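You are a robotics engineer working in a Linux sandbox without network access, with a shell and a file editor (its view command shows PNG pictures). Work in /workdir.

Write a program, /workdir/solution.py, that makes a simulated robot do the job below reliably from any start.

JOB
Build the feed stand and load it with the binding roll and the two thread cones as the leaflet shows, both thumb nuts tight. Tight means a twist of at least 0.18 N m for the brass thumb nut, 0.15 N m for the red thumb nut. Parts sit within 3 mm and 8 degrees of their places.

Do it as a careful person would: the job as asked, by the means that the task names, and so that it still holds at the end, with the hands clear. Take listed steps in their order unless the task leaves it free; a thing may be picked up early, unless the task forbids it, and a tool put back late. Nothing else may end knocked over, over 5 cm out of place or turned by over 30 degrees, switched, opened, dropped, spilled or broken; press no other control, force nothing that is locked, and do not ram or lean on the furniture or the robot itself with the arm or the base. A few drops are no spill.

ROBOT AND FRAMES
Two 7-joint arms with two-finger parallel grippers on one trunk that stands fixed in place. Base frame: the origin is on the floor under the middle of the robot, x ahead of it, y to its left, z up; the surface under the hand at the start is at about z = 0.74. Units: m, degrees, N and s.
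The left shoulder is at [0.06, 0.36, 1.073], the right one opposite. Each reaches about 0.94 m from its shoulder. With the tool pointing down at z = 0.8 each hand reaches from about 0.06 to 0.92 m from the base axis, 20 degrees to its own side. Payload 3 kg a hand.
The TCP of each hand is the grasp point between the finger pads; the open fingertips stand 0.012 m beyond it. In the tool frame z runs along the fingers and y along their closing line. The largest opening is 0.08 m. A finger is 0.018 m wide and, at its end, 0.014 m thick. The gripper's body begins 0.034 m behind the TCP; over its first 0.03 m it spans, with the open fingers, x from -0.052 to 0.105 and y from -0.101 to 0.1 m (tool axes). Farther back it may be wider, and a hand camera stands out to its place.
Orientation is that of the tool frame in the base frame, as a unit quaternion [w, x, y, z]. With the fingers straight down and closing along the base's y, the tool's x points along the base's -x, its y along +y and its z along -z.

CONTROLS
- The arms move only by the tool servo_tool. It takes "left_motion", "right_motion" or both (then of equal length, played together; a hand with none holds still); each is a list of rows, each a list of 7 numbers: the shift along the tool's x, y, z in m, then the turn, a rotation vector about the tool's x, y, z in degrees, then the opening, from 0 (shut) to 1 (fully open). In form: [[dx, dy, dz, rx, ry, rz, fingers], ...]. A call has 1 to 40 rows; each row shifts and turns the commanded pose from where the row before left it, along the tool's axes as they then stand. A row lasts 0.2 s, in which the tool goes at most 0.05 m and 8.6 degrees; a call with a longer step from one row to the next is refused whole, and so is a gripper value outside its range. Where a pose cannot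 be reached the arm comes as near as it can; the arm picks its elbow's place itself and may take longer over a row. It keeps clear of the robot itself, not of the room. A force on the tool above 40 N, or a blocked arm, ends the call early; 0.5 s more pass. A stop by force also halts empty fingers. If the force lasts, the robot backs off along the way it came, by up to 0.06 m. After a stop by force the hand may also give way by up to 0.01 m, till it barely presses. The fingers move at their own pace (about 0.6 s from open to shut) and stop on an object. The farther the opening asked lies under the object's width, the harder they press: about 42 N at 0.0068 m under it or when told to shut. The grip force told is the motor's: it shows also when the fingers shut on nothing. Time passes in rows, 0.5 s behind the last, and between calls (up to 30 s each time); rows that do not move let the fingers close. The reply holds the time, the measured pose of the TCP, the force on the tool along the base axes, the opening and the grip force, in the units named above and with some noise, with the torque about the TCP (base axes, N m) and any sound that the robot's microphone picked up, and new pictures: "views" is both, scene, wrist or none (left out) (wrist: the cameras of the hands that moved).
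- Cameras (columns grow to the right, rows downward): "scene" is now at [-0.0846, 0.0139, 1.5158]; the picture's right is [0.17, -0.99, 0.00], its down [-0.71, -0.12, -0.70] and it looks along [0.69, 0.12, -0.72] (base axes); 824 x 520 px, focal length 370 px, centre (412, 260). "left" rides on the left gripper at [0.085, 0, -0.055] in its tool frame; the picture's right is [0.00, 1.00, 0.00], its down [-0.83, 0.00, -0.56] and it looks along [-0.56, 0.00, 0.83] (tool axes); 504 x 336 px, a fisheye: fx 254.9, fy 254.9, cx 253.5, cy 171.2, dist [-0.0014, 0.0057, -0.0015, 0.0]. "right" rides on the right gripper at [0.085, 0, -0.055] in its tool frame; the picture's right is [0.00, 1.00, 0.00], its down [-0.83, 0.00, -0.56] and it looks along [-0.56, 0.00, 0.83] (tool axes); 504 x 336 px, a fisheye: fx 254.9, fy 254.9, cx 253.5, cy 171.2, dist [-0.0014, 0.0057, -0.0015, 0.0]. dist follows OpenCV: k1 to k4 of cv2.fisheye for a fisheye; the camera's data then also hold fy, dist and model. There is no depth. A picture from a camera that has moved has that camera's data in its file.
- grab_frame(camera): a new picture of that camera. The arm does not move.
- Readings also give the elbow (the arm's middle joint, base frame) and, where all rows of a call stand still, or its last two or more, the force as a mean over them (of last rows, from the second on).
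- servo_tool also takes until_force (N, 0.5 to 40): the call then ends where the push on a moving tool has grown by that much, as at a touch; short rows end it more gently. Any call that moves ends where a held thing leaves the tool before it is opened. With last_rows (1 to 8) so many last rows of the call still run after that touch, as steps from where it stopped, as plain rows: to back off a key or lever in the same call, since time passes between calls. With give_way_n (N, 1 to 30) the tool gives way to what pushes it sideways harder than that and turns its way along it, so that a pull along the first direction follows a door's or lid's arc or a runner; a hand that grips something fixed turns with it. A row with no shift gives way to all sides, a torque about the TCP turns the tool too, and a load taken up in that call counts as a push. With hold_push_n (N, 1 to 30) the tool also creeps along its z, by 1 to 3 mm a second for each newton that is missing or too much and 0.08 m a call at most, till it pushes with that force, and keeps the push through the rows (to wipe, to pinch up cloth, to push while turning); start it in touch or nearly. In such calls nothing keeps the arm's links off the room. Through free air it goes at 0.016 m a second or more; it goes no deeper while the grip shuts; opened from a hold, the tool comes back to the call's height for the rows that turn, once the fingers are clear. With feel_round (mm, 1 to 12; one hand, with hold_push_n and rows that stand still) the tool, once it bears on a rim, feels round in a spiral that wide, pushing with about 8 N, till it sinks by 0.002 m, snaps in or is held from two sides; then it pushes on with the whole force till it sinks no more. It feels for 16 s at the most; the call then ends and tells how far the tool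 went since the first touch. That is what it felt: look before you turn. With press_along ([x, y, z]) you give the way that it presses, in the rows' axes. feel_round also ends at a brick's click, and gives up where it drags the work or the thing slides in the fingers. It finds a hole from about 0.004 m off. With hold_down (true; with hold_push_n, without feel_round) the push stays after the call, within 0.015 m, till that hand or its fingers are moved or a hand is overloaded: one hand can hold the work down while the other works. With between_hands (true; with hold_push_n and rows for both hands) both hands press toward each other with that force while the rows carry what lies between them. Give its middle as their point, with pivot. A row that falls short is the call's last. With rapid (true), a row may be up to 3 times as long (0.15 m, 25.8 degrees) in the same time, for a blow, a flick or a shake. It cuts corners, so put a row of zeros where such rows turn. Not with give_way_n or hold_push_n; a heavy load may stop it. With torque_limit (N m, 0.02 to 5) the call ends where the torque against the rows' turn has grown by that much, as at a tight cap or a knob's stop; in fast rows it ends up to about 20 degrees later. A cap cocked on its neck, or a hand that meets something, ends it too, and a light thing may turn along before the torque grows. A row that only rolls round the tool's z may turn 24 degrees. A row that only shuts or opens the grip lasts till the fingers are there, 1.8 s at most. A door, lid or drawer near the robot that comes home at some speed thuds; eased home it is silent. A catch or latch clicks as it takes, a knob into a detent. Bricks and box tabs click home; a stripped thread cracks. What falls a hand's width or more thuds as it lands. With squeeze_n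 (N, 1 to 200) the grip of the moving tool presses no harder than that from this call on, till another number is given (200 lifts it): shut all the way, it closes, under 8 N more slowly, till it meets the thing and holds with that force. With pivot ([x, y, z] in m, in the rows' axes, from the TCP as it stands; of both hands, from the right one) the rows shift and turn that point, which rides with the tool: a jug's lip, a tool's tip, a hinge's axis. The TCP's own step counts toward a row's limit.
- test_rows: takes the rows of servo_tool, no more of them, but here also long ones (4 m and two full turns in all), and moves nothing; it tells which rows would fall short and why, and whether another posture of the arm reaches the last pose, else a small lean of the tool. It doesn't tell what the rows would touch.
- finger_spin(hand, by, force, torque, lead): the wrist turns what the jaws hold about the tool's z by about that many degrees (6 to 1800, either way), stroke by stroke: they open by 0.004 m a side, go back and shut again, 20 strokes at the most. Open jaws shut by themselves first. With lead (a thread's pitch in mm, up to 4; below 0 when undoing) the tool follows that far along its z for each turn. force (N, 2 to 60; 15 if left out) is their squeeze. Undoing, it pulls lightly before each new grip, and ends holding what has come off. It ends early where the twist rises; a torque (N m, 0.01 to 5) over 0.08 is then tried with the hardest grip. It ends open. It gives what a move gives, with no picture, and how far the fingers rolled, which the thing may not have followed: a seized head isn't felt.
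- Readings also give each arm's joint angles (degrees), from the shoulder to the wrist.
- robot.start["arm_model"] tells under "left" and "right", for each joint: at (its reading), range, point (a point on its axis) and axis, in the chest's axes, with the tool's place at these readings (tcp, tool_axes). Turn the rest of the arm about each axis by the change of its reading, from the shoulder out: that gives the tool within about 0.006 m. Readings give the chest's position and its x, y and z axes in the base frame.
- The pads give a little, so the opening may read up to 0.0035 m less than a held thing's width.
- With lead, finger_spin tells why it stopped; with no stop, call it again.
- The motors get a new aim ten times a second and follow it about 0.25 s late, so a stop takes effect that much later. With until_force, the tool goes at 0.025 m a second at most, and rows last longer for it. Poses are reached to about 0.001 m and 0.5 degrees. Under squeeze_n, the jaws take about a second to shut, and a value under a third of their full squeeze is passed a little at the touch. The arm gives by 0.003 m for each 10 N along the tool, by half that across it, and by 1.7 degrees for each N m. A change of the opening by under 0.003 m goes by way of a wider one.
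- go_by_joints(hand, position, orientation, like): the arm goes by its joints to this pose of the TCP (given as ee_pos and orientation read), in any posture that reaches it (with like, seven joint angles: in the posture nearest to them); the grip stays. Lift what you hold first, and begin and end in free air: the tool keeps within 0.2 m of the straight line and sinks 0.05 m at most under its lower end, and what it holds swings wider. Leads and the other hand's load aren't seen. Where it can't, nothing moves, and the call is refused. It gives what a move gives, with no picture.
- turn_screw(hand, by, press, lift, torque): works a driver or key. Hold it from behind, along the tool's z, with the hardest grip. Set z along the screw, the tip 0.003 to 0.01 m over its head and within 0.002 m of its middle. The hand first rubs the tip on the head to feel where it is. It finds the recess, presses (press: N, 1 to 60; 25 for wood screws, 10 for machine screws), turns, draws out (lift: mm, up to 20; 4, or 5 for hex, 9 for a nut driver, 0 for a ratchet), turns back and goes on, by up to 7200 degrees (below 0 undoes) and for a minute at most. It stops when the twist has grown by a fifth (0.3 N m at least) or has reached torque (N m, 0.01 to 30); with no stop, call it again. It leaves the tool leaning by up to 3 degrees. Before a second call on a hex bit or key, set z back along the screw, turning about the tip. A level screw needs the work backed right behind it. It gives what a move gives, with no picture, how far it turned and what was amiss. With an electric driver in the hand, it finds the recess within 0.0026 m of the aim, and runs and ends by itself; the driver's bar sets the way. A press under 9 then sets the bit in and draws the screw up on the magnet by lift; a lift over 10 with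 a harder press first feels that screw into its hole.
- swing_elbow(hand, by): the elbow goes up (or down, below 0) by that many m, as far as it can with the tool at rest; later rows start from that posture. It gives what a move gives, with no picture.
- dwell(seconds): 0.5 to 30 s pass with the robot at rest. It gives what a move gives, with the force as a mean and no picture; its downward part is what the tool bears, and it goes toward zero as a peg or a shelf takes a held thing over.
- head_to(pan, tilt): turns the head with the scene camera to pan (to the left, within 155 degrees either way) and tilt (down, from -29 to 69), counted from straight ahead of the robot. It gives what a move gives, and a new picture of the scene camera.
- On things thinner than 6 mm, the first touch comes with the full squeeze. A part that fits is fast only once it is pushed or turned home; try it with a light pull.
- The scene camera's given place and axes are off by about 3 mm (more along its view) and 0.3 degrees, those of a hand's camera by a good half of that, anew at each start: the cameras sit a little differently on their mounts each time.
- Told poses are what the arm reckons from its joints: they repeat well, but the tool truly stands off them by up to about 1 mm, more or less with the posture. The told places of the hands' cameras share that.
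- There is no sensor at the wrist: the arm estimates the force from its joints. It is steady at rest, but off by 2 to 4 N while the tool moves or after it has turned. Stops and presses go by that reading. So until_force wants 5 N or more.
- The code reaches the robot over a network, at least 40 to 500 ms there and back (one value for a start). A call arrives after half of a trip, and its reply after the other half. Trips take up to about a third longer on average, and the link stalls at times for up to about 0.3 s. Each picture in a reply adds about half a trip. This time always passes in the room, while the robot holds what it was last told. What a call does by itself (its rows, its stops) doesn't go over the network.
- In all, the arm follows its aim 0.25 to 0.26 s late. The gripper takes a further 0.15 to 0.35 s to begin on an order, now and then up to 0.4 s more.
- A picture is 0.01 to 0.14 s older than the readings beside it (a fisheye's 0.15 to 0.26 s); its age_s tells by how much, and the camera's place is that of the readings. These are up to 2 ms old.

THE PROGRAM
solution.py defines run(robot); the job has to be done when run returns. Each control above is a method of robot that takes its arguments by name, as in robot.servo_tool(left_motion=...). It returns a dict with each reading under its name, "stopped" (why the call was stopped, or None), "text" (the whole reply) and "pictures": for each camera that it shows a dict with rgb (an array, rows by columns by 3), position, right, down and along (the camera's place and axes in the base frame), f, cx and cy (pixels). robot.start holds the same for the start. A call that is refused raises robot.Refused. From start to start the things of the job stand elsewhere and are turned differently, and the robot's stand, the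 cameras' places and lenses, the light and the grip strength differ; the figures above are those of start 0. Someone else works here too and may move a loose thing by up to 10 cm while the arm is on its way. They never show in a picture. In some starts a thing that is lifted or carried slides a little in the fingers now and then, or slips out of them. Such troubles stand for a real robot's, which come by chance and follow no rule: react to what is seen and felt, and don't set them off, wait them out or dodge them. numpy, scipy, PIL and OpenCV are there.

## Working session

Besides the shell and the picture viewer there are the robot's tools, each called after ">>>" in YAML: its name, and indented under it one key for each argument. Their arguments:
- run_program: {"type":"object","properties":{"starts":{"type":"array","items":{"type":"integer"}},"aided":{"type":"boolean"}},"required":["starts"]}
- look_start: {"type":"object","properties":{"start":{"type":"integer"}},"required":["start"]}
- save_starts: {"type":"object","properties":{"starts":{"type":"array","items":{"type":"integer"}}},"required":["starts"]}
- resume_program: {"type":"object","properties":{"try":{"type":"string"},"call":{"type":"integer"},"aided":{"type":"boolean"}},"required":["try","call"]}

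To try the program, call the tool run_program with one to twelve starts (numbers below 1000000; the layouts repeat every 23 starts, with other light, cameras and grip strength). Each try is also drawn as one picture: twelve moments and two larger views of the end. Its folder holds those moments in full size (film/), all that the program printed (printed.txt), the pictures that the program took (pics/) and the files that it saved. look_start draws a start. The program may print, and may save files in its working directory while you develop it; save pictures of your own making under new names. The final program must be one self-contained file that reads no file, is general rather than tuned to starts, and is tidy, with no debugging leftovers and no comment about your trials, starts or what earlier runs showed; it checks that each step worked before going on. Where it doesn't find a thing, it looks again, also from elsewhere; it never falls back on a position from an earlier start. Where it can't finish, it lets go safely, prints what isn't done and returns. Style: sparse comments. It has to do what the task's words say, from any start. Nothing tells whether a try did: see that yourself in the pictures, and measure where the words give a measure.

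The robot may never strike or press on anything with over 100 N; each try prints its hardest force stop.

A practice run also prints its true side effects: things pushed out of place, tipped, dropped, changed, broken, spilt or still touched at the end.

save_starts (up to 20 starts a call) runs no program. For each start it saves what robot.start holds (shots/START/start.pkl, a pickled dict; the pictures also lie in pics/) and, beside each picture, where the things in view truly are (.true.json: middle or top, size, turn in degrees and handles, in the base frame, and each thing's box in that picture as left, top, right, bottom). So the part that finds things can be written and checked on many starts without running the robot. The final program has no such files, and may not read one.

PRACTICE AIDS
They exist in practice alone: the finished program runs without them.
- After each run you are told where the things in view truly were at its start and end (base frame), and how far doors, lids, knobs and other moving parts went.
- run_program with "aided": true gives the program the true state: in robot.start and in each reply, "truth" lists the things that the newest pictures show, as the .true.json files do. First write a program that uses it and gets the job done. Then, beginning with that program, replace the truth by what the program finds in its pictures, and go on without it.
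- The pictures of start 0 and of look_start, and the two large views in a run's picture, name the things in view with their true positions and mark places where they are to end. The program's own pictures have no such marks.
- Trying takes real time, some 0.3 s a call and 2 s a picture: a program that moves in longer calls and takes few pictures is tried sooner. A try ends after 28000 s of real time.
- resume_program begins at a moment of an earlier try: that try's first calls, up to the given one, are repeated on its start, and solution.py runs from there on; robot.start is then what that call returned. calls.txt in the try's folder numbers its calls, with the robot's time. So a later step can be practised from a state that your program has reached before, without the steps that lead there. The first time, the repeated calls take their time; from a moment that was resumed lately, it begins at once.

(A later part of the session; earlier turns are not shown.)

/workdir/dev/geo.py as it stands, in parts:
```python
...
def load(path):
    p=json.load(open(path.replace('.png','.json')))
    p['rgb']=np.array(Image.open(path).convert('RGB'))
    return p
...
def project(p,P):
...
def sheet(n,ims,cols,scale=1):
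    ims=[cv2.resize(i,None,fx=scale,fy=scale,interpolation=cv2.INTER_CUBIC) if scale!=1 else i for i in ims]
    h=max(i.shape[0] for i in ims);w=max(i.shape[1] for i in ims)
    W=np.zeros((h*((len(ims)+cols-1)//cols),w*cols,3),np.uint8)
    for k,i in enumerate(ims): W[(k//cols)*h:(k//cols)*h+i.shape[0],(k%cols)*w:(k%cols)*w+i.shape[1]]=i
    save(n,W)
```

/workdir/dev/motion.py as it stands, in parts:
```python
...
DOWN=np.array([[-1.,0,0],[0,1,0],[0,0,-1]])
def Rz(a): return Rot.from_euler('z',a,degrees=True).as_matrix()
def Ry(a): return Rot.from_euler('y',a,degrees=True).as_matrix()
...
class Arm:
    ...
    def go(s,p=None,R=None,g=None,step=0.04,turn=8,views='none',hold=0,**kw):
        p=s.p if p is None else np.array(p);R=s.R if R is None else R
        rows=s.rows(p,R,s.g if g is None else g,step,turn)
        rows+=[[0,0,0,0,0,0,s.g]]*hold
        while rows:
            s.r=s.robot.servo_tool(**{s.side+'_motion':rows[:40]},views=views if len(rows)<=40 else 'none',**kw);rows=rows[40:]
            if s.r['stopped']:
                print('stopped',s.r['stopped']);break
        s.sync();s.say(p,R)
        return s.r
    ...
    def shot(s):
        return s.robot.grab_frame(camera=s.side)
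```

```bash
cd /workdir/dev; R=$(ls -d ../runs/* | tail -1); cut -c1-400 $R/printed.txt; python3 -c "
from geo import *
import glob
F=sorted(glob.glob('$R/pics/*.png'))[3:]
for i,f in enumerate(F): print(i,f.split('/')[-1],load(f)['position'],load(f)['along'])
g=lambda a:(255*(a/255.)**0.7).astype(np.uint8)
sheet('t',[g(load(f)['rgb'][::-1,::-1]) for f in F[:9]],3,1.3)
"
```

```text
right 1.6 err [-0.3  0.3  0.1] [-0.23 -0.11  0.  ] [7.1, -4.2, 10.9, 126.7, 0.7, 57.5, 17.6] [-1.9, -0.1, 0.5] [0.115, -0.3369, 1.394] 0.08
right 2.9 err [-0.3 -0.3  0.4] [0. 0. 0.] [7.1, -4.3, 10.8, 126.8, 0.9, 57.4, 17.4] [-1.7, 0.0, -0.1] [0.1152, -0.3379, 1.394] 0.08
right 3.8 err [-0.2 -0.3 -1. ] [0. 0. 0.] [7.1, -4.2, 10.8, 126.8, 0.9, 57.3, 17.4] [-2.6, 1.4, 1.0] [0.1152, -0.3379, 1.394] 0.08
right 4.7 err [-0.2  0.7  0.2] [0. 0. 0.] [7.1, -4.2, 10.9, 126.7, 0.9, 57.4, 17.5] [-2.0, 0.2, -1.2] [0.115, -0.3369, 1.394] 0.08
right 6.5 err [0.1 0.  1.1] [-0.11  0.11  0.  ] [12.6, 29.3, 11.7, 88.3, -6.5, 63.2, 25.8] [-2.3, 0.8, 0.9] [0.276, -0.2939, 1.309] 0.08
right 7.7 err [ 0.1 -0.2  0.6] [0. 0. 0.] [12.6, 29.1, 11.7, 88.7, -6.4, 62.8, 25.8] [-2.0, 0.1, -0.4] [0.2749, -0.2949, 1.31] 0.08
right 8.6 err [ 0.3 -0.2 -0.4] [0. 0. 0.] [12.6, 29.2, 11.7, 88.7, -6.4, 62.7, 25.8] [-0.5, 0.7, -0.4] [0.2761, -0.2952, 1.309] 0.08
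right 9.5 err [0.2 0.9 0.6] [0. 0. 0.] [12.7, 29.2, 11.7, 88.5, -6.4, 62.9, 25.8] [-2.2, 0.6, -1.1] [0.276, -0.2941, 1.3091] 0.08
right 11.9 err [ 0.5 -0.5 -0.3] [0. 0. 0.] [9.2, 3.9, 12.4, 106.6, -0.9, 69.6, 21.8] [-1.3, 0.3, -0.3] [0.158, -0.3259, 1.383] 0.08
right 13.2 err [ 0.5 -0.5 -0.5] [0. 0. 0.] [9.2, 3.8, 12.4, 106.6, -0.9, 69.6, 21.8] [-0.5, 0.5, 0.1] [0.1569, -0.3259, 1.3829] 0.08
right 14.2 err [-0.5  0.7 -0.3] [0. 0. 0.] [9.2, 3.7, 12.4, 106.7, -0.9, 69.6, 22.0] [-1.5, -1.4, -0.3] [0.1569, -0.3259, 1.3829] 0.08
right 15.9 err [-0.4 -0.3  0.7] [0. 0. 0.] [9.2, 3.6, 12.4, 106.7, -0.9, 69.7, 21.8] [-1.4, 0.5, -0.7] [0.156, -0.3261, 1.383] 0.08
right 16.8 err [-0.4 -0.1  0. ] [0. 0. 0.] [9.2, 3.7, 12.4, 106.7, -0.9, 69.7, 21.8] [-2.8, 0.1, -0.9] [0.156, -0.3261, 1.383] 0.08
right 17.7 err [0.8 0.1 0. ] [0. 0. 0.] [9.2, 3.8, 12.4, 106.5, -0.9, 69.8, 21.8] [-2.2, -1.1, -0.5] [0.1568, -0.3259, 1.383] 0.08
right 18.6 err [-0.3  0.   0. ] [0. 0. 0.] [9.2, 3.8, 12.4, 106.5, -0.9, 69.8, 21.8] [-2.2, -1.0, -0.5] [0.1568, -0.3259, 1.383] 0.08
right 19.5 err [-0.3  0.   0. ] [0. 0. 0.] [9.2, 3.8, 12.4, 106.5, -0.9, 69.8, 21.8] [-2.5, -1.1, -0.9] [0.1568, -0.3259, 1.383] 0.08
left 22.7 err [ 0.   0.3 -0.9] [ 0.16  0.   -0.16] [6.7, -1.9, -0.3, 116.6, -0.3, 65.3, -83.7] [0.4, 0.5, 2.7] [0.1322, 0.3519, 1.392] 0.08
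left 25.0 err [0.8 0.2 1.9] [ 0.08 -0.1   0.33] [13.6, 2.4, 6.0, 110.8, 62.3, 61.2, -99.9] [2.8, 2.1, 1.8] [0.1501, 0.3289, 1.3851] 0.08
right 26.1 err [ 0.8 -0.7 -0.3] [0. 0. 0.] [9.1, 3.9, 12.4, 106.6, -0.9, 69.6, 21.8] [-1.8, -1.1, 0.3] [0.1581, -0.3261, 1.3831] 0.08
right 28.5 err [-0.6  0.3  0.6] [0.11 0.04 0.03] [8.1, 3.7, 13.5, 106.6, -0.9, 69.8, -23.0] [-1.6, -0.2, -0.4] [0.157, -0.327, 1.3834] 0.08
right 30.9 err [ 0.1  0.4 -0.2] [ 0.    0.16 -0.08] [7.1, 4.0, 14.6, 106.5, -1.0, 69.9, -67.9] [-1.4, -0.4, -0.5] [0.158, -0.3269, 1.3832] 0.08
right 33.3 err [0. 0. 0.] [-0.    0.   -0.08] [7.1, 4.0, 14.6, 106.5, -1.0, 69.9, -67.8] [-1.6, 1.0, -1.1] [0.158, -0.3269, 1.3832] 0.0085
right 37.1 err [-0.1  0.5 -0.4] [ 0.11 -0.11  0.  ] [9.5, 3.7, 12.1, 106.8, -0.8, 69.4, 21.8] [-2.5, -1.6, -0.6] [0.1571, -0.326, 1.383] 0.0085
right 40.4 err [ 0.3 -0.1  0. ] [-0.24 -0.08  0.16] [11.9, 3.8, 9.7, 106.6, -1.1, 69.7, 111.8] [-1.8, -1.9, -1.6] [0.157, -0.325, 1.3831] 0.0085
right 42.3 err [-0.3 -0.1 -0.2] [ 0.08 -0.08  0.08] [15.8, 8.4, 12.6, 92.0, -1.9, 79.6, 118.5] [-1.5, -1.3, -2.4] [0.1761, -0.3083, 1.374] 0.0085
right 44.3 err [0.1 0.2 0.3] [ 0.08 -0.24  0.08] [12.4, 7.1, 9.8, 75.7, -1.1, 97.1, 111.9] [-1.3, 0.1, -3.1] [0.1741, -0.3211, 1.377] 0.0085
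right 47.9 err [ 0.   0.4 -0.2] [-0.11  0.11 -0.34] [9.1, 7.4, 13.6, 75.4, -1.9, 97.5, 22.7] [-1.2, -1.1, -1.4] [0.176, -0.322, 1.3759] 0.0085
right 50.1 err [0.  0.  0.1] [0. 0. 0.] [9.2, 7.4, 13.6, 75.4, -1.9, 97.5, 22.8] [-1.3, -0.2, -1.8] [0.176, -0.322, 1.3759] 0.0
time_s: 50.1
left_ee_pos: [0.601, 0.037, 1.1808]
left_orientation: [0.333, 0.623, 0.625, -0.332]
left_ft_force: [0.7, 0.2, 1.2]
left_mean force: [0.87, 0.02, 1.41]
left_moment: [0.17, 0.02, -0.22]
left_opening: 0.08
left_grasp_force: 0.1
left_joint angles: [13.6, 2.5, 6.0, 110.8, 62.5, 61.3, -100.1]
left_elbow: [0.1511, 0.3291, 1.3849]
right_ee_pos: [0.6, -0.1496, 1.2999]
right_orientation: [-0.001, 0.003, 1.0, -0.001]
right_ft_force: [-1.3, -0.2, -1.8]
right_mean force: [-1.36, -0.23, -1.63]
right_moment: [-0.09, -0.09, -0.13]
right_opening: 0.0
right_grasp_force: 29.5
right_joint angles: [9.2, 7.4, 13.6, 75.4, -1.9, 97.5, 22.8]
right_elbow: [0.176, -0.322, 1.3759]
right joints allow a turn about the tool's z of: [90.0, -230.0]
chest position: [-0.0, -0.0, 1.0729]
chest axes: [[1.0, 0.0, 0.0], [0.0, 1.0, 0.0], [0.0, 0.0, 1.0]]
head pan, tilt: [1.8, 45.2]
{'stopped': None, 'text': 'right hand would fall short: row 1 (row 1: the arm is stretched; short by 0.41 m and 0.0 degrees; no clear posture reaches the last pose from here)', 'right hand would fall short': 'row 1 (row 1: the arm is stretched; short by 0.41 m and 0.0 degrees; no clear posture reaches the last pose from here)', 'pictures': {}}
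0 024_left.png [0.6007, 0.1292, 1.1417] [0.0054, -1.0, 0.005]
1 026_left.png [0.6007, 0.1292, 1.1417] [0.0052, -1.0, 0.0049]
2 029_left.png [0.6007, 0.1292, 1.1417] [0.0053, -1.0, 0.0049]
3 031_left.png [0.6007, 0.1293, 1.1417] [0.0054, -1.0, 0.0049]
4 032_right.png [0.6002, -0.2362, 1.1748] [-0.0014, 0.5615, -0.8274]
5 036_left.png [0.6007, 0.1292, 1.1417] [0.0053, -1.0, 0.0049]
6 039_left.png [0.6006, 0.129, 1.1418] [0.0054, -1.0, 0.005]
7 041_left.png [0.6006, 0.1289, 1.1417] [0.0052, -1.0, 0.0049]
8 044_left.png [0.6006, 0.129, 1.1417] [0.0053, -1.0, 0.0049]
9 046_right.png [0.5149, -0.1499, 1.3554] [0.5614, -0.0046, -0.8275]
```

View /workdir/pics/t.png

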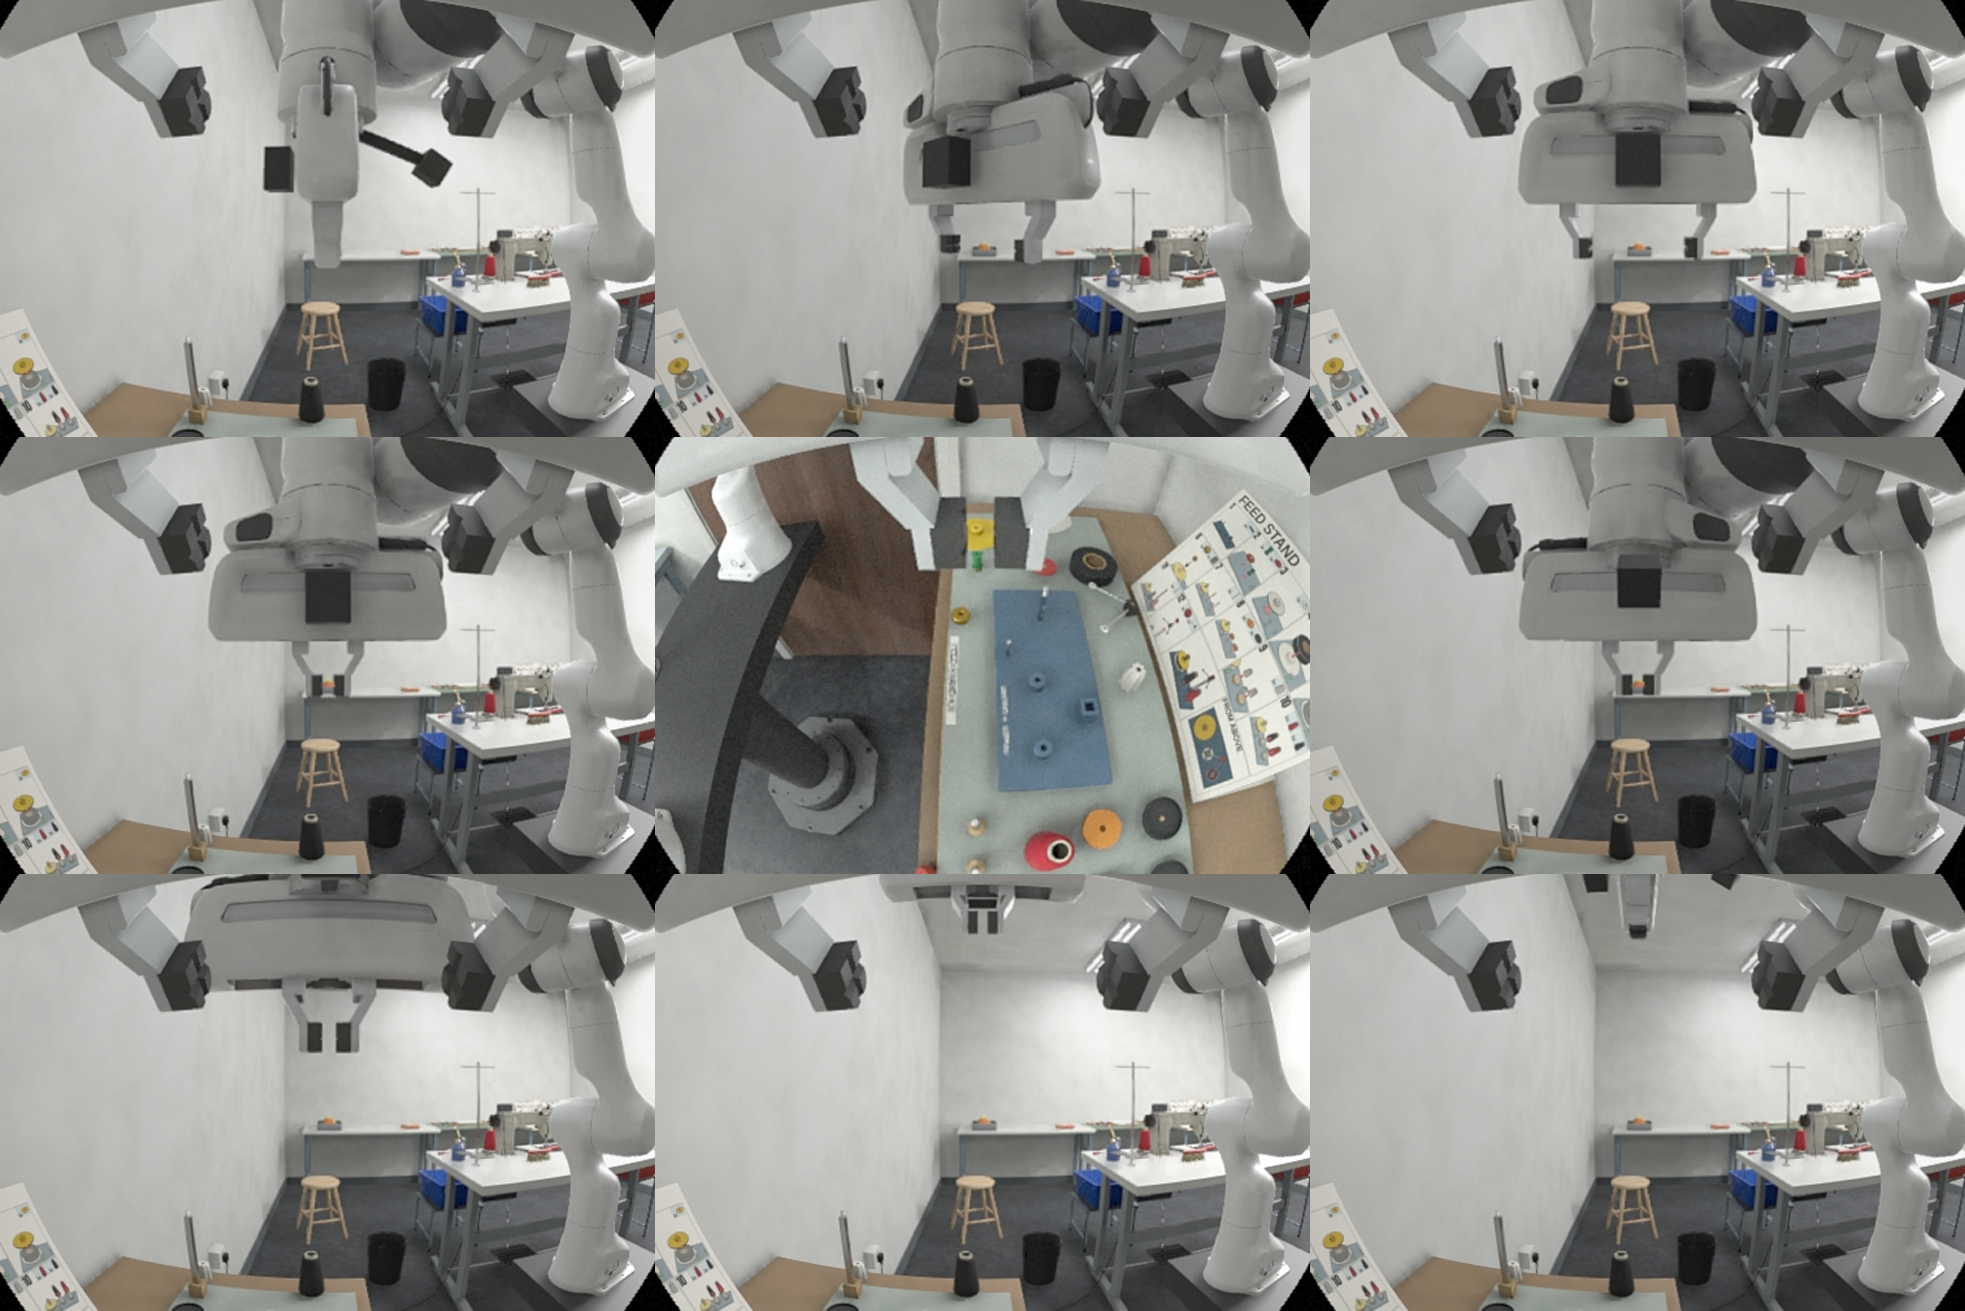

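```bash
cd /workdir; cat dev/motion.py > solution.py
cat >> solution.py <<'EOF'
def run(robot):
    R=Arm(robot,'right')
    R.go((0.66,-0.1,0.95),DOWN,hold=5)
    def step(row,n=1,hold=2,**kw):
        r=robot.servo_tool(right_motion=[row+[1]]*n+[[0]*6+[1]]*hold,views='none',**kw)
        print(row,r['time_s'],(np.array(r['right_ee_pos'])*1000-[660,-100,950]).round(1),r['right_orientation'],r['right_joint angles'])
    for i in range(2): step([0,0,0,0,0,0])
    for i in range(10): step([0.0002,0,0,0,0,0])
    for i in range(10): step([-0.0002,0,0,0,0,0])
    for i in range(8): step([0,0.0003,0,0,0,0])
    for i in range(8): step([0,0,0.0003,0,0,0])
    for i in range(6): step([0,0,0,0.1,0,0])
    for i in range(3):
        step([0,0,-0.02,0,0,0]);step([0.0003,0,0.02,0,0,0])
EOF
```

```text
(no output)
```

>>> run_program:
  starts: [6]
  aided: true

```text
start 6: the program ran to its end; ended at 69 s after 51 calls; force stops 0; side effects: none; picture: runs/007_start6/film.png
truly, at the start (base frame, m): red felt washer middle [0.72, 0.242, 0.763], turned -90.0 degrees; white reel flange middle [0.753, 0.429, 0.759], turned 36.0 degrees; small binding roll middle [0.82, 0.248, 0.764], turned -90.0 degrees; yellow reel flange middle [0.59, 0.363, 0.76], turned 87.0 degrees; brake spring middle [0.653, 0.272, 0.769], turned -90.0 degrees; green guide roller middle [0.593, 0.245, 0.776], turned -90.0 degrees; spool pin middle [0.593, -0.205, 0.794], turned -90.0 degrees; spool plate middle [0.835, -0.218, 0.765], turned -90.0 degrees; orange foam pad middle [0.747, -0.218, 0.765], turned -90.0 degrees; cone holder middle [0.829, -0.005, 0.772], turned 48.0 degrees; small black thread cone middle [0.63, -0.427, 0.797], turned -50.0 degrees; spool pin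 middle [0.593, -0.257, 0.794], turned -90.0 degrees; spool plate middle [0.835, -0.306, 0.765], turned -90.0 degrees; orange foam pad middle [0.747, -0.306, 0.765], turned -90.0 degrees; cone holder middle [0.861, -0.466, 0.76], turned -137.0 degrees; small red thread cone middle [0.675, -0.239, 0.797], turned -82.0 degrees
truly, at the end (base frame, m): red felt washer middle [0.72, 0.242, 0.763], turned -90.0 degrees; white reel flange middle [0.753, 0.429, 0.759], turned 36.0 degrees; small binding roll middle [0.82, 0.248, 0.764], turned -90.0 degrees; yellow reel flange middle [0.59, 0.363, 0.76], turned 87.0 degrees; brake spring middle [0.653, 0.272, 0.769], turned -90.0 degrees; green guide roller middle [0.593, 0.245, 0.776], turned -90.0 degrees; spool pin middle [0.593, -0.205, 0.794], turned -90.0 degrees; spool plate middle [0.835, -0.218, 0.765], turned -90.0 degrees; orange foam pad middle [0.747, -0.218, 0.765], turned -90.0 degrees; cone holder middle [0.829, -0.005, 0.772], turned 48.0 degrees; small black thread cone middle [0.63, -0.427, 0.797], turned -50.0 degrees; spool pin middle [0.593, -0.257, 0.794], turned -90.0 degrees; spool plate middle [0.835, -0.306, 0.765], turned -90.0 degrees; orange foam pad middle [0.747, -0.306, 0.765], turned -90.0 degrees; cone holder middle [0.861, -0.466, 0.76], turned -137.0 degrees; small red thread cone middle [0.675, -0.239, 0.797], turned -82.0 degrees
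.5, 25.8, 10.2, 101.6, -5.6, 53.1, 27.1]
[0, 0.0003, 0, 0, 0, 0] 41.2 [-0.1  1.9  0.3] [0.0, 0.0, 1.0, 0.0] [14.5, 25.8, 10.2, 101.6, -5.6, 53.1, 27.1]
[0, 0.0003, 0, 0, 0, 0] 42.5 [-0.1  1.9  0.3] [0.0, 0.0, 1.0, 0.0] [14.5, 25.8, 10.2, 101.6, -5.6, 53.1, 27.1]
[0, 0, 0.0003, 0, 0, 0] 43.8 [-0.1  1.9  0.3] [0.0, 0.0, 1.0, 0.0] [14.5, 25.8, 10.2, 101.6, -5.6, 53.1, 27.1]
[0, 0, 0.0003, 0, 0, 0] 45.1 [-0.1  1.9  0.3] [0.0, 0.0, 1.0, 0.0] [14.5, 25.8, 10.2, 101.6, -5.6, 53.1, 27.1]
[0, 0, 0.0003, 0, 0, 0] 46.4 [-0.3  2.  -0.7] [0.0, 0.0, 1.0, 0.0] [14.5, 25.9, 10.2, 101.6, -5.6, 53.0, 27.1]
[0, 0, 0.0003, 0, 0, 0] 47.7 [-0.3  2.  -0.7] [0.0, 0.0, 1.0, 0.0] [14.5, 25.9, 10.2, 101.6, -5.6, 53.0, 27.1]
[0, 0, 0.0003, 0, 0, 0] 49.0 [-0.3  2.  -0.7] [0.0, 0.0, 1.0, 0.0] [14.5, 25.9, 10.2, 101.6, -5.6, 53.0, 27.1]
[0, 0, 0.0003, 0, 0, 0] 50.3 [-0.4  2.  -1.6] [0.0, 0.0, 1.0, 0.0] [14.5, 26.0, 10.2, 101.6, -5.6, 52.9, 27.1]
[0, 0, 0.0003, 0, 0, 0] 51.6 [-0.4  2.  -1.6] [0.0, 0.0, 1.0, 0.0] [14.5, 26.0, 10.2, 101.6, -5.6, 52.9, 27.1]
[0, 0, 0.0003, 0, 0, 0] 52.9 [-0.4  1.9 -1.6] [0.0, 0.0, 1.0, 0.0] [14.5, 26.0, 10.2, 101.6, -5.6, 52.9, 27.1]
[0, 0, 0, 0.1, 0, 0] 54.2 [-0.4  1.9 -1.6] [0.0, 0.0, 1.0, 0.0] [14.5, 26.0, 10.2, 101.6, -5.6, 52.9, 27.1]
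[0, 0, 0, 0.1, 0, 0] 55.5 [-0.4  2.  -1.6] [0.0, 0.0, 1.0, 0.0] [14.5, 26.0, 10.2, 101.6, -5.6, 52.9, 27.1]
[0, 0, 0, 0.1, 0, 0] 56.8 [-0.4  2.  -1.6] [0.0, 0.0, 1.0, 0.0] [14.5, 26.0, 10.2, 101.6, -5.6, 52.9, 27.1]
[0, 0, 0, 0.1, 0, 0] 58.1 [-0.4  2.  -1.6] [0.0, 0.0, 1.0, -0.004] [14.8, 26.1, 10.0, 101.4, -6.1, 53.2, 27.5]
[0, 0, 0, 0.1, 0, 0] 59.4 [-0.4  2.1 -1.5] [0.0, 0.0, 1.0, -0.004] [14.8, 26.1, 10.0, 101.4, -6.1, 53.2, 27.5]
[0, 0, 0, 0.1, 0, 0] 60.7 [-0.4  2.1 -1.5] [0.0, 0.0, 1.0, -0.004] [14.8, 26.1, 10.0, 101.4, -6.1, 53.2, 27.5]
[0, 0, -0.02, 0, 0, 0] 62.0 [-0.2  2.4 18. ] [0.0, 0.0, 1.0, -0.004] [14.7, 24.6, 10.2, 100.6, -5.7, 55.5, 27.3]
[0.0003, 0, 0.02, 0, 0, 0] 63.3 [-1.3  2.4 -2.3] [0.0, 0.0, 1.0, -0.004] [14.9, 26.0, 10.0, 101.7, -6.1, 53.1, 27.5]
[0, 0, -0.02, 0, 0, 0] 64.6 [-1.2  2.4 17.9] [0.001, 0.0, 1.0, -0.004] [14.8, 24.5, 10.2, 100.8, -5.7, 55.4, 27.3]
[0.0003, 0, 0.02, 0, 0, 0] 65.9 [-1.   2.3 -2.2] [0.0, 0.0, 1.0, -0.004] [14.9, 26.0, 9.9, 101.6, -6.1, 53.1, 27.5]
[0, 0, -0.02, 0, 0, 0] 67.2 [-1.   2.3 17.7] [0.001, 0.0, 1.0, -0.004] [14.8, 24.5, 10.1, 100.8, -5.7, 55.4, 27.3]
[0.0003, 0, 0.02, 0, 0, 0] 68.5 [-1.2  2.4 -1.9] [0.0, 0.0, 1.0, -0.004] [15.0, 25.9, 9.9, 101.6, -6.0, 53.1, 27.5]
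```

```bash
cd /workdir/dev; R=$(ls -d ../runs/* | tail -1); cut -c1-400 $R/printed.txt | head -40
```

```text
right 3.2 err [-0.8  0.   0. ] [0. 0. 0.] [14.3, 25.6, 10.2, 101.9, -5.6, 53.0, 26.9] [-1.9, -1.0, -1.0] [0.26, -0.294, 1.323] 0.08
[0, 0, 0, 0, 0, 0] 4.6 [-0.7  0.   0.1] [0.0, 0.0, 1.0, 0.0] [14.3, 25.6, 10.2, 101.9, -5.6, 53.0, 26.9]
[0, 0, 0, 0, 0, 0] 5.9 [-0.7  0.   0.1] [0.0, 0.0, 1.0, 0.0] [14.3, 25.6, 10.2, 101.9, -5.6, 53.0, 26.9]
[0.0002, 0, 0, 0, 0, 0] 7.1 [-0.7  0.   0.1] [0.0, 0.0, 1.0, 0.0] [14.3, 25.6, 10.2, 101.9, -5.6, 53.0, 26.9]
[0.0002, 0, 0, 0, 0, 0] 8.4 [-0.7  0.   0.1] [0.0, 0.0, 1.0, 0.0] [14.3, 25.6, 10.2, 101.9, -5.6, 53.0, 26.9]
[0.0002, 0, 0, 0, 0, 0] 9.7 [-0.7  0.   0.1] [0.0, 0.0, 1.0, 0.0] [14.3, 25.6, 10.2, 101.9, -5.6, 53.0, 26.9]
[0.0002, 0, 0, 0, 0, 0] 11.1 [-0.7  0.   0.1] [0.0, 0.0, 1.0, 0.0] [14.3, 25.6, 10.2, 101.9, -5.6, 53.0, 26.9]
[0.0002, 0, 0, 0, 0, 0] 12.4 [-1.9 -0.2  0.4] [0.0, 0.0, 1.0, 0.0] [14.3, 25.5, 10.2, 102.1, -5.5, 52.9, 26.9]
[0.0002, 0, 0, 0, 0, 0] 13.7 [-1.9 -0.2  0.4] [0.0, 0.0, 1.0, 0.0] [14.3, 25.5, 10.2, 102.1, -5.5, 52.9, 26.9]
[0.0002, 0, 0, 0, 0, 0] 15.0 [-1.9 -0.2  0.4] [0.0, 0.0, 1.0, 0.0] [14.3, 25.5, 10.2, 102.1, -5.5, 52.9, 26.9]
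[0.0002, 0, 0, 0, 0, 0] 16.3 [-1.9 -0.2  0.4] [0.0, 0.0, 1.0, 0.0] [14.3, 25.5, 10.2, 102.1, -5.5, 52.9, 26.9]
[0.0002, 0, 0, 0, 0, 0] 17.6 [-1.9 -0.2  0.4] [0.0, 0.0, 1.0, 0.0] [14.3, 25.5, 10.2, 102.1, -5.5, 52.9, 26.9]
[0.0002, 0, 0, 0, 0, 0] 19.0 [-2.5 -0.1  0.3] [0.0, 0.0, 1.0, 0.0] [14.3, 25.3, 10.3, 102.4, -5.5, 52.8, 27.0]
[-0.0002, 0, 0, 0, 0, 0] 20.3 [-2.5 -0.1  0.3] [0.0, 0.0, 1.0, 0.0] [14.3, 25.3, 10.3, 102.4, -5.5, 52.8, 27.0]
[-0.0002, 0, 0, 0, 0, 0] 21.6 [-2.   0.   0.4] [0.0, 0.0, 1.0, 0.0] [14.4, 25.4, 10.2, 102.2, -5.5, 52.8, 27.0]
[-0.0002, 0, 0, 0, 0, 0] 22.9 [-2.1 -0.1  0.4] [0.0, 0.0, 1.0, 0.0] [14.4, 25.4, 10.2, 102.2, -5.5, 52.8, 27.0]
[-0.0002, 0, 0, 0, 0, 0] 24.2 [-2.1 -0.1  0.4] [0.0, 0.0, 1.0, 0.0] [14.4, 25.4, 10.2, 102.2, -5.5, 52.8, 27.0]
[-0.0002, 0, 0, 0, 0, 0] 25.5 [-1.2 -0.1  0.1] [0.0, 0.0, 1.0, 0.0] [14.3, 25.5, 10.2, 102.0, -5.6, 52.9, 26.9]
[-0.0002, 0, 0, 0, 0, 0] 26.8 [-1.2 -0.1  0.1] [0.0, 0.0, 1.0, 0.0] [14.3, 25.5, 10.2, 102.0, -5.6, 52.9, 26.9]
[-0.0002, 0, 0, 0, 0, 0] 28.1 [-1.2  0.   0.1] [0.0, 0.0, 1.0, 0.0] [14.3, 25.5, 10.2, 102.0, -5.6, 52.9, 26.9]
[-0.0002, 0, 0, 0, 0, 0] 29.4 [-1.2 -0.1  0.1] [0.0, 0.0, 1.0, 0.0] [14.4, 25.5, 10.2, 102.0, -5.6, 52.9, 26.9]
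[-0.0002, 0, 0, 0, 0, 0] 30.7 [-1.2 -0.1  0.1] [0.0, 0.0, 1.0, 0.0] [14.3, 25.5, 10.2, 102.0, -5.6, 52.9, 26.9]
[-0.0002, 0, 0, 0, 0, 0] 32.0 [-0.2  0.2  0.2] [0.0, 0.0, 1.0, 0.0] [14.3, 25.7, 10.2, 101.8, -5.6, 53.0, 26.9]
[0, 0.0003, 0, 0, 0, 0] 33.4 [-0.2  0.2  0.2] [0.0, 0.0, 1.0, 0.0] [14.3, 25.7, 10.2, 101.8, -5.6, 53.0, 26.9]
[0, 0.0003, 0, 0, 0, 0] 34.7 [-0.2  0.2  0.2] [0.0, 0.0, 1.0, 0.0] [14.3, 25.7, 10.2, 101.8, -5.6, 53.0, 26.9]
[0, 0.0003, 0, 0, 0, 0] 36.0 [-0.1  1.1  0. ] [0.0, 0.0, 1.0, 0.0] [14.4, 25.8, 10.2, 101.7, -5.6, 53.1, 27.0]
[0, 0.0003, 0, 0, 0, 0] 37.3 [-0.1  1.1  0. ] [0.0, 0.0, 1.0, 0.0] [14.4, 25.8, 10.2, 101.7, -5.6, 53.1, 27.0]
[0, 0.0003, 0, 0, 0, 0] 38.6 [-0.1  1.1  0. ] [0.0, 0.0, 1.0, 0.0] [14.4, 25.8, 10.2, 101.7, -5.6, 53.1, 27.0]
[0, 0.0003, 0, 0, 0, 0] 39.9 [-0.1  1.9  0.3] [0.0, 0.0, 1.0, 0.0] [14.5, 25.8, 10.2, 101.6, -5.6, 53.1, 27.1]
[0, 0.0003, 0, 0, 0, 0] 41.2 [-0.1  1.9  0.3] [0.0, 0.0, 1.0, 0.0] [14.5, 25.8, 10.2, 101.6, -5.6, 53.1, 27.1]
[0, 0.0003, 0, 0, 0, 0] 42.5 [-0.1  1.9  0.3] [0.0, 0.0, 1.0, 0.0] [14.5, 25.8, 10.2, 101.6, -5.6, 53.1, 27.1]
[0, 0, 0.0003, 0, 0, 0] 43.8 [-0.1  1.9  0.3] [0.0, 0.0, 1.0, 0.0] [14.5, 25.8, 10.2, 101.6, -5.6, 53.1, 27.1]
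[0, 0, 0.0003, 0, 0, 0] 45.1 [-0.1  1.9  0.3] [0.0, 0.0, 1.0, 0.0] [14.5, 25.8, 10.2, 101.6, -5.6, 53.1, 27.1]
[0, 0, 0.0003, 0, 0, 0] 46.4 [-0.3  2.  -0.7] [0.0, 0.0, 1.0, 0.0] [14.5, 25.9, 10.2, 101.6, -5.6, 53.0, 27.1]
[0, 0, 0.0003, 0, 0, 0] 47.7 [-0.3  2.  -0.7] [0.0, 0.0, 1.0, 0.0] [14.5, 25.9, 10.2, 101.6, -5.6, 53.0, 27.1]
[0, 0, 0.0003, 0, 0, 0] 49.0 [-0.3  2.  -0.7] [0.0, 0.0, 1.0, 0.0] [14.5, 25.9, 10.2, 101.6, -5.6, 53.0, 27.1]
[0, 0, 0.0003, 0, 0, 0] 50.3 [-0.4  2.  -1.6] [0.0, 0.0, 1.0, 0.0] [14.5, 26.0, 10.2, 101.6, -5.6, 52.9, 27.1]
[0, 0, 0.0003, 0, 0, 0] 51.6 [-0.4  2.  -1.6] [0.0, 0.0, 1.0, 0.0] [14.5, 26.0, 10.2, 101.6, -5.6, 52.9, 27.1]
[0, 0, 0.0003, 0, 0, 0] 52.9 [-0.4  1.9 -1.6] [0.0, 0.0, 1.0, 0.0] [14.5, 26.0, 10.2, 101.6, -5.6, 52.9, 27.1]
[0, 0, 0, 0.1, 0, 0] 54.2 [-0.4  1.9 -1.6] [0.0, 0.0, 1.0, 0.0] [14.5, 26.0, 10.2, 101.6, -5.6, 52.9, 27.1]
```

```bash
cd /workdir
cd dev; cat > meas.py <<'EOF'
from geo import *
import glob
from scipy.optimize import least_squares
from scipy.spatial.transform import Rotation as Rot
def prep(p):
    p['f32']=cv2.GaussianBlur(p['rgb'].astype(np.float32),(0,0),0.6);return p
def edges(p,uv,n,w):
    s=np.arange(-w-1,w+1.01,0.5)
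    t=np.stack([-n[:,1],n[:,0]],1)
    pr=0
    for k in (-1,0,1):
        q=(uv[:,None]+k*t[:,None]+s[None,:,None]*n[:,None]).astype(np.float32)
        pr=pr+cv2.remap(p['f32'],q[...,0],q[...,1],cv2.INTER_LINEAR)/3
    g=np.linalg.norm(pr[:,2:]-pr[:,:-2],axis=2);s=s[1:-1]
    pk=np.zeros_like(g,bool);pk[:,1:-1]=(g[:,1:-1]>=g[:,2:])&(g[:,1:-1]>=g[:,:-2])
    i=np.argmax(g*pk*np.exp(-0.5*(s/(0.7*w))**2),1).clip(1,len(s)-2);a=np.arange(len(i))
    d=0.5*(g[a,i-1]-g[a,i+1])/np.minimum(g[a,i-1]-2*g[a,i]+g[a,i+1],-1e-6)
    h,wd=p['f32'].shape[:2]
    ok=pk[a,i]&(uv[:,0]>4)&(uv[:,0]<wd-5)&(uv[:,1]>4)&(uv[:,1]<h-5)
    return s[i]+0.5*d.clip(-1,1),g[a,i]*ok
def ring(c,r,p,a0=-180,a1=180,n=48):
    o=np.array(p['position']);b=np.arctan2(o[1]-c[1],o[0]-c[0])
    a=b+np.radians(np.linspace(a0,a1,n,endpoint=False))
    return np.stack([c[0]+r*np.cos(a),c[1]+r*np.sin(a),c[2]+0*a],1),np.stack([-np.sin(a),np.cos(a),0*a],1)
def line(a,b,n=16):
    a=np.array(a);b=np.array(b);t=np.linspace(0.1,0.9,n)[:,None]
    return a+t*(b-a),np.tile((b-a)/np.linalg.norm(b-a),(n,1))
def sides(c,z0,z1,r0,r1,p,n=10):
    o=np.array(p['position']);d=np.hypot(o[0]-c[0],o[1]-c[1]);b=np.arctan2(o[1]-c[1],o[0]-c[0])
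    rc=r0+(r1-r0)*(o[2]-z0)/(z1-z0);h=np.arccos(np.clip(rc/d,-1,1))
    return [line([c[0]+r0*np.cos(a),c[1]+r0*np.sin(a),z0],[c[0]+r1*np.cos(a),c[1]+r1*np.sin(a),z1],n) for a in (b+h,b-h)]
def fit(views,fn,x0,ws=(6,4,3,2,2),fixed=(),name=None,gmin=3):
    keys=[k for k in x0 if k not in fixed];x=dict(x0)
    def pts(x,p):
        c=fn({k:v/1000 for k,v in x.items()},p);return np.concatenate([a for a,_ in c]),np.concatenate([b for _,b in c])
    for w in ws:
        obs=[]
        for p in views:
            P,T=pts(x,p);uv=project(p,P);t=project(p,P+1e-4*T)-uv;t/=np.linalg.norm(t,axis=1,keepdims=True);n=np.stack([t[:,1],-t[:,0]],1)
            d,g=edges(p,uv,n,w);obs.append((uv+d[:,None]*n,n,(g>gmin)*np.minimum(1,g/(3*gmin))))
        def res(v):
            y=dict(x,**dict(zip(keys,v)))
            return np.concatenate([((project(p,pts(y,p)[0])-e)*n).sum(1)*wt for p,(e,n,wt) in zip(views,obs)]+[0.02*(v-[x0[k] for k in keys])])
        s=least_squares(res,[x[k] for k in keys],loss='cauchy',f_scale=0.2*w)
        x.update(zip(keys,s.x))
    print(name,{k:round(float(v),2) for k,v in x.items()},'med',np.median(np.abs(s.fun)).round(2))
    ims=[]
    for p in views:
        uv=project(p,pts(x,p)[0]);c=(uv.min(0)+uv.max(0))/2;h=(uv.max(0)-uv.min(0)).max()/2+8;k=160/h
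        M=np.array([[-k,0,160+k*c[0]],[0,-k,160+k*c[1]]])
        im=cv2.warpAffine((255*(p['rgb']/255.)**0.65).astype(np.uint8),M,(320,320),flags=cv2.INTER_CUBIC)
        for q in uv@M[:,:2].T+M[:,2]: cv2.circle(im,tuple(int(a) for a in np.round(q)),1,(255,0,255),-1)
        ims.append(im)
    return x,ims
EOF
cat > m1.py <<'EOF'
from meas import *
F=sorted(glob.glob('../runs/005_start6/pics/*.png'))[3:]
V=[prep(load(f)) for f in F]
IM=[]
def F_(vs,fn,x0,name,**k):
    x,ims=fit([V[i] for i in vs],fn,x0,name=name,**k);IM.extend(ims[:2]);return x
C=lambda x,z:(x['x'],x['y'],x[z])
F_([13,9,7,14],lambda x,p:[ring(C(x,'z'),x['r'],p,100,260),ring(C(x,'z0'),x['r'],p,-70,70),ring(C(x,'z'),x['h'],p,n=20)],dict(x=720,y=242,z=765,z0=761,r=25,h=4.3),'washer')
F_([12,13,11],lambda x,p:[ring(C(x,'z'),x['r'],p,100,260),ring(C(x,'z0'),x['r'],p,-50,50),ring(C(x,'z'),x['h'],p),ring(C(x,'z'),x['h2'],p)],dict(x=820,y=248,z=777,z0=752,r=48,h=19,h2=22.5),'roll')
F_([16,13,12],lambda x,p:[ring(C(x,'z0'),x['r'],p,100,260),ring(C(x,'z00'),x['r'],p,-50,50),ring(C(x,'z'),x['h'],p,n=16),ring(C(x,'z'),x['rt'],p,110,250),ring(C(x,'z'),x['rt'],p,-60,60)]+sides(C(x,'z'),x['z0']+.003,x['z']-.002,x['rh'],x['rh'],p),dict(x=753,y=429,z=767,z0=755,z00=752,r=60,h=4.3,rt=16.5,rh=18.5),'white')
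F_([15,14],lambda x,p:[ring(C(x,'z0'),x['r'],p,100,260),ring(C(x,'z00'),x['r'],p,-50,50),ring(C(x,'z'),x['h'],p,n=16),ring(C(x,'z'),x['rt'],p)],dict(x=590,y=363,z=769,z0=755,z00=752,r=60,h=4.3,rt=14),'yellow')
F_([14,19,9,15],lambda x,p:[ring(C(x,'z'),x['r'],p),ring(C(x,'z'),x['h'],p,n=16),ring(C(x,'z0'),x['r'],p,-60,60)]+sides(C(x,'z'),x['z0']+.006,x['z']-.014,x['rb'],x['rb'],p),dict(x=593,y=245,z=791,z0=761,r=11,h=3.3,rb=8),'roller')
F_([17,18,10,14],lambda x,p:[ring(C(x,'z'),x['r'],p,100,260),ring(C(x,'z'),x['h'],p,n=16),ring(C(x,'z0'),x['r'],p,-60,60)],dict(x=558,y=113,z=766,z0=752,r=15,h=4.3),'brass',ws=(10,8,6,4,3,2))
F_([26,25,23,27],lambda x,p:[ring(C(x,'z'),x['r'],p,100,260),ring(C(x,'z0'),x['r'],p,-60,60),ring(C(x,'z'),x['h'],p,n=20)],dict(x=747,y=-218,z=769,z0=761,r=25.5,h=4.5),'pad')
F_([26,25,27,28],lambda x,p:[ring(C(x,'z'),x['r'],p,100,260),ring(C(x,'z0'),x['r'],p,-60,60)],dict(x=835,y=-218,z=769,z0=761,r=30),'plate')
F_([30,29,32,21,33],lambda x,p:[ring(C(x,'z'),x['ro'],p),ring(C(x,'z0'),x['r'],p,-60,60)]+sides(C(x,'z'),x['z0']+.005,x['z']-.010,x['r'],x['r1'],p),dict(x=675,y=-239,z=842,z0=752,r=26,r1=17,ro=11.5),'cone',fixed=('z0',))
sheet('t',IM,6)
EOF
python3 m1.py
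```

```text
washer {'x': 717.51, 'y': 240.32, 'z': 763.51, 'z0': 760.71, 'r': 24.8, 'h': 3.06} med 0.16
roll {'x': 817.52, 'y': 246.46, 'z': 775.88, 'z0': 751.19, 'r': 47.41, 'h': 19.73, 'h2': 23.05} med 0.22
white {'x': 750.59, 'y': 427.65, 'z': 765.82, 'z0': 753.13, 'z00': 752.31, 'r': 59.8, 'h': 4.04, 'rt': 16.99, 'rh': 19.06} med 0.11
yellow {'x': 587.42, 'y': 361.19, 'z': 767.36, 'z0': 753.8, 'z00': 752.2, 'r': 59.46, 'h': 4.2, 'rt': 14.82} med 0.14
roller {'x': 591.11, 'y': 243.41, 'z': 789.3, 'z0': 762.21, 'r': 10.76, 'h': 3.37, 'rb': 7.96} med 0.34
brass {'x': 555.34, 'y': 113.47, 'z': 765.97, 'z0': 758.4, 'r': 13.76, 'h': 6.15} med 0.09
pad {'x': 745.27, 'y': -220.62, 'z': 766.23, 'z0': 765.64, 'r': 25.28, 'h': 4.3} med 0.24
plate {'x': 833.34, 'y': -220.7, 'z': 766.13, 'z0': 759.0, 'r': 29.72} med 0.33
cone {'x': 674.79, 'y': -240.56, 'z': 839.39, 'z0': 752.0, 'r': 23.2, 'r1': 18.31, 'ro': 9.52} med 0.57
```

View /workdir/pics/t.png

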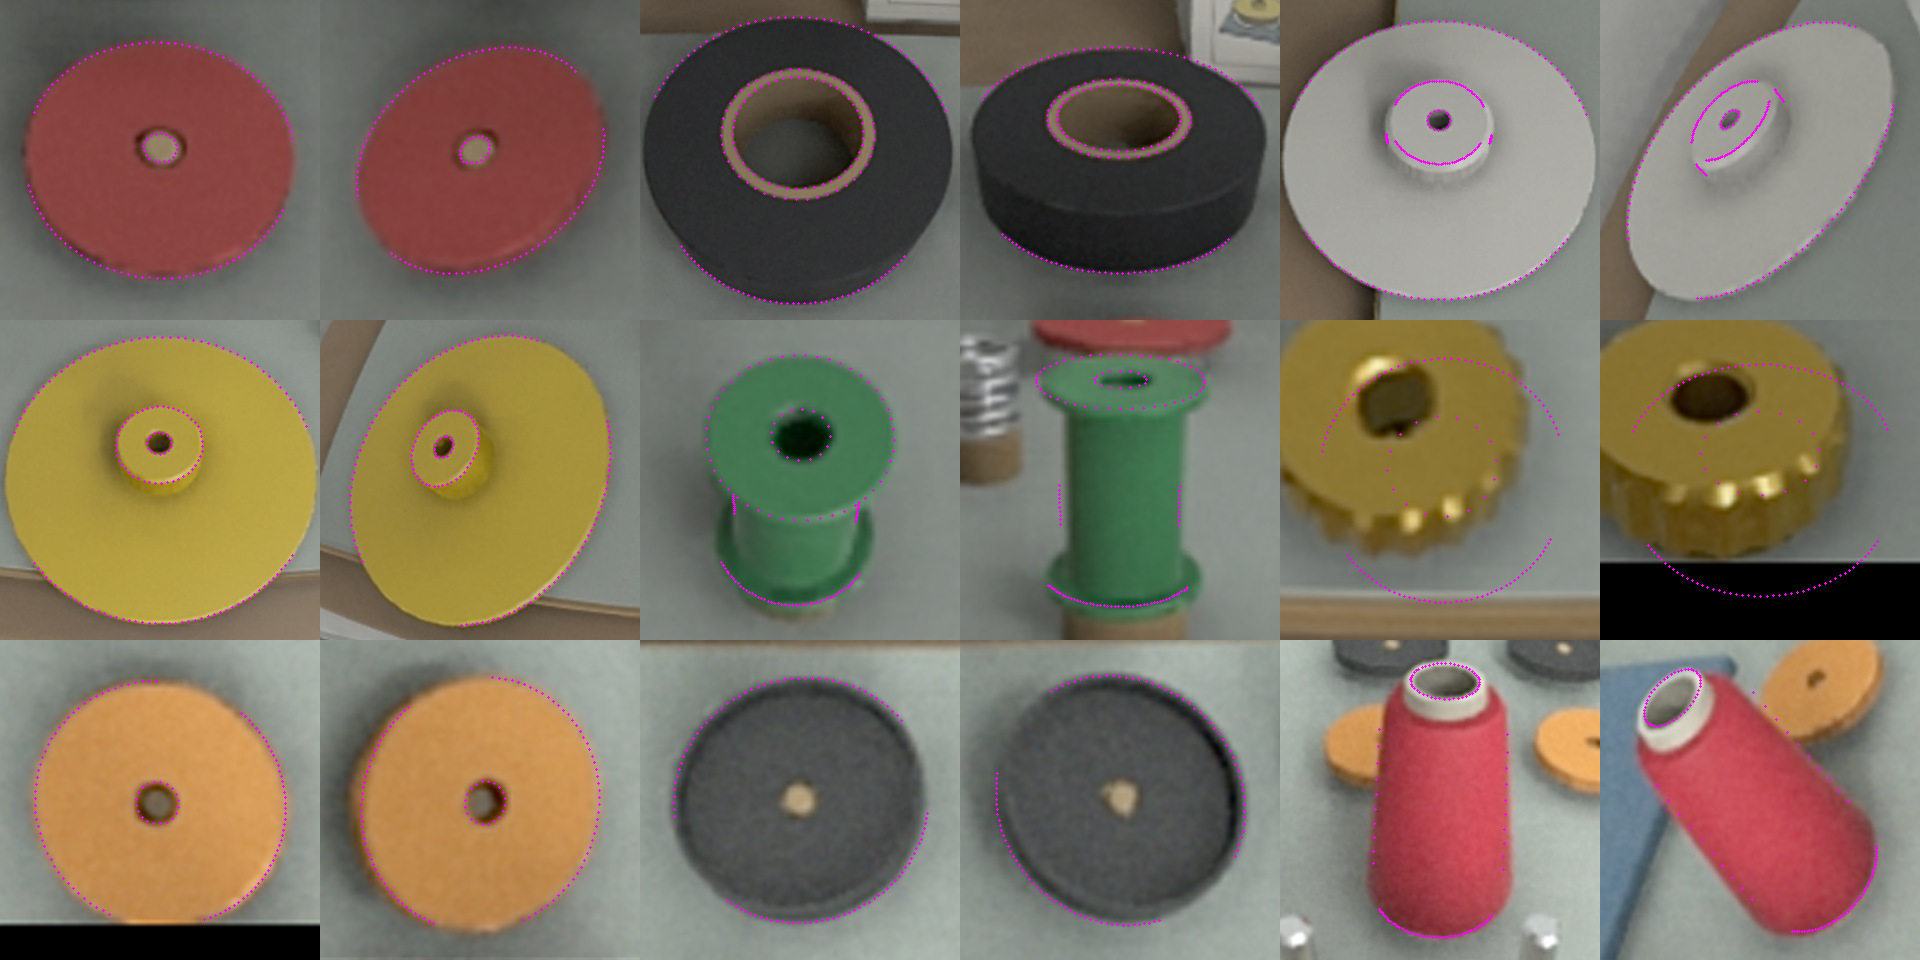

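```bash
cd /workdir; cat dev/motion.py | sed 's/s.sync();s.say(p,R)/s.sync()/' > solution.py
cat >> solution.py <<'EOF'
import json
def run(robot):
    L=Arm(robot,'left');R=Arm(robot,'right')
    T=robot.start['truth']
    w=[t for t in T if 'washer' in t['name']][0]['centre']
    off=w[1]-0.292
    log=[]
    def v(A,p,yaw,g=1,tilt=0):
        A.go(p,Rz(yaw)@Ry(tilt)@DOWN,g=g,hold=3);r=A.shot()
        log.append({k:r[k] for k in r if k.startswith(A.side+'_')})
    R.go([0.5,-0.4,1.1])
    L.go([0.70,w[1],1.0])
    for d,yaw,g in [((0,0,.085),0,1),((0.06,0,.085),0,0.3),((0,0,.18),0,1),((0,0.03,.12),90,0.6),((0,0,.12),-90,1),((0,0,.12),150,1)]:
        v(L,np.add(w,d),yaw,g)
    L.go([0.7,0.3,1.0],Rz(70)@DOWN)
    L.go([0.5,0.3,1.1],DOWN)
    w=[0.747,-0.168+off,0.765]
    R.go([0.70,w[1],1.0])
    for d,yaw,g in [((0,0,.115),0,1),((0.06,0,.115),0,0.3),((0,0,.18),0,1),((0,0.03,.12),90,0.6),((0,0,.12),-90,1)]:
        v(R,np.add(w,d),yaw,g)
    json.dump(log,open('log.json','w'))
EOF
```

```text
(no output)
```

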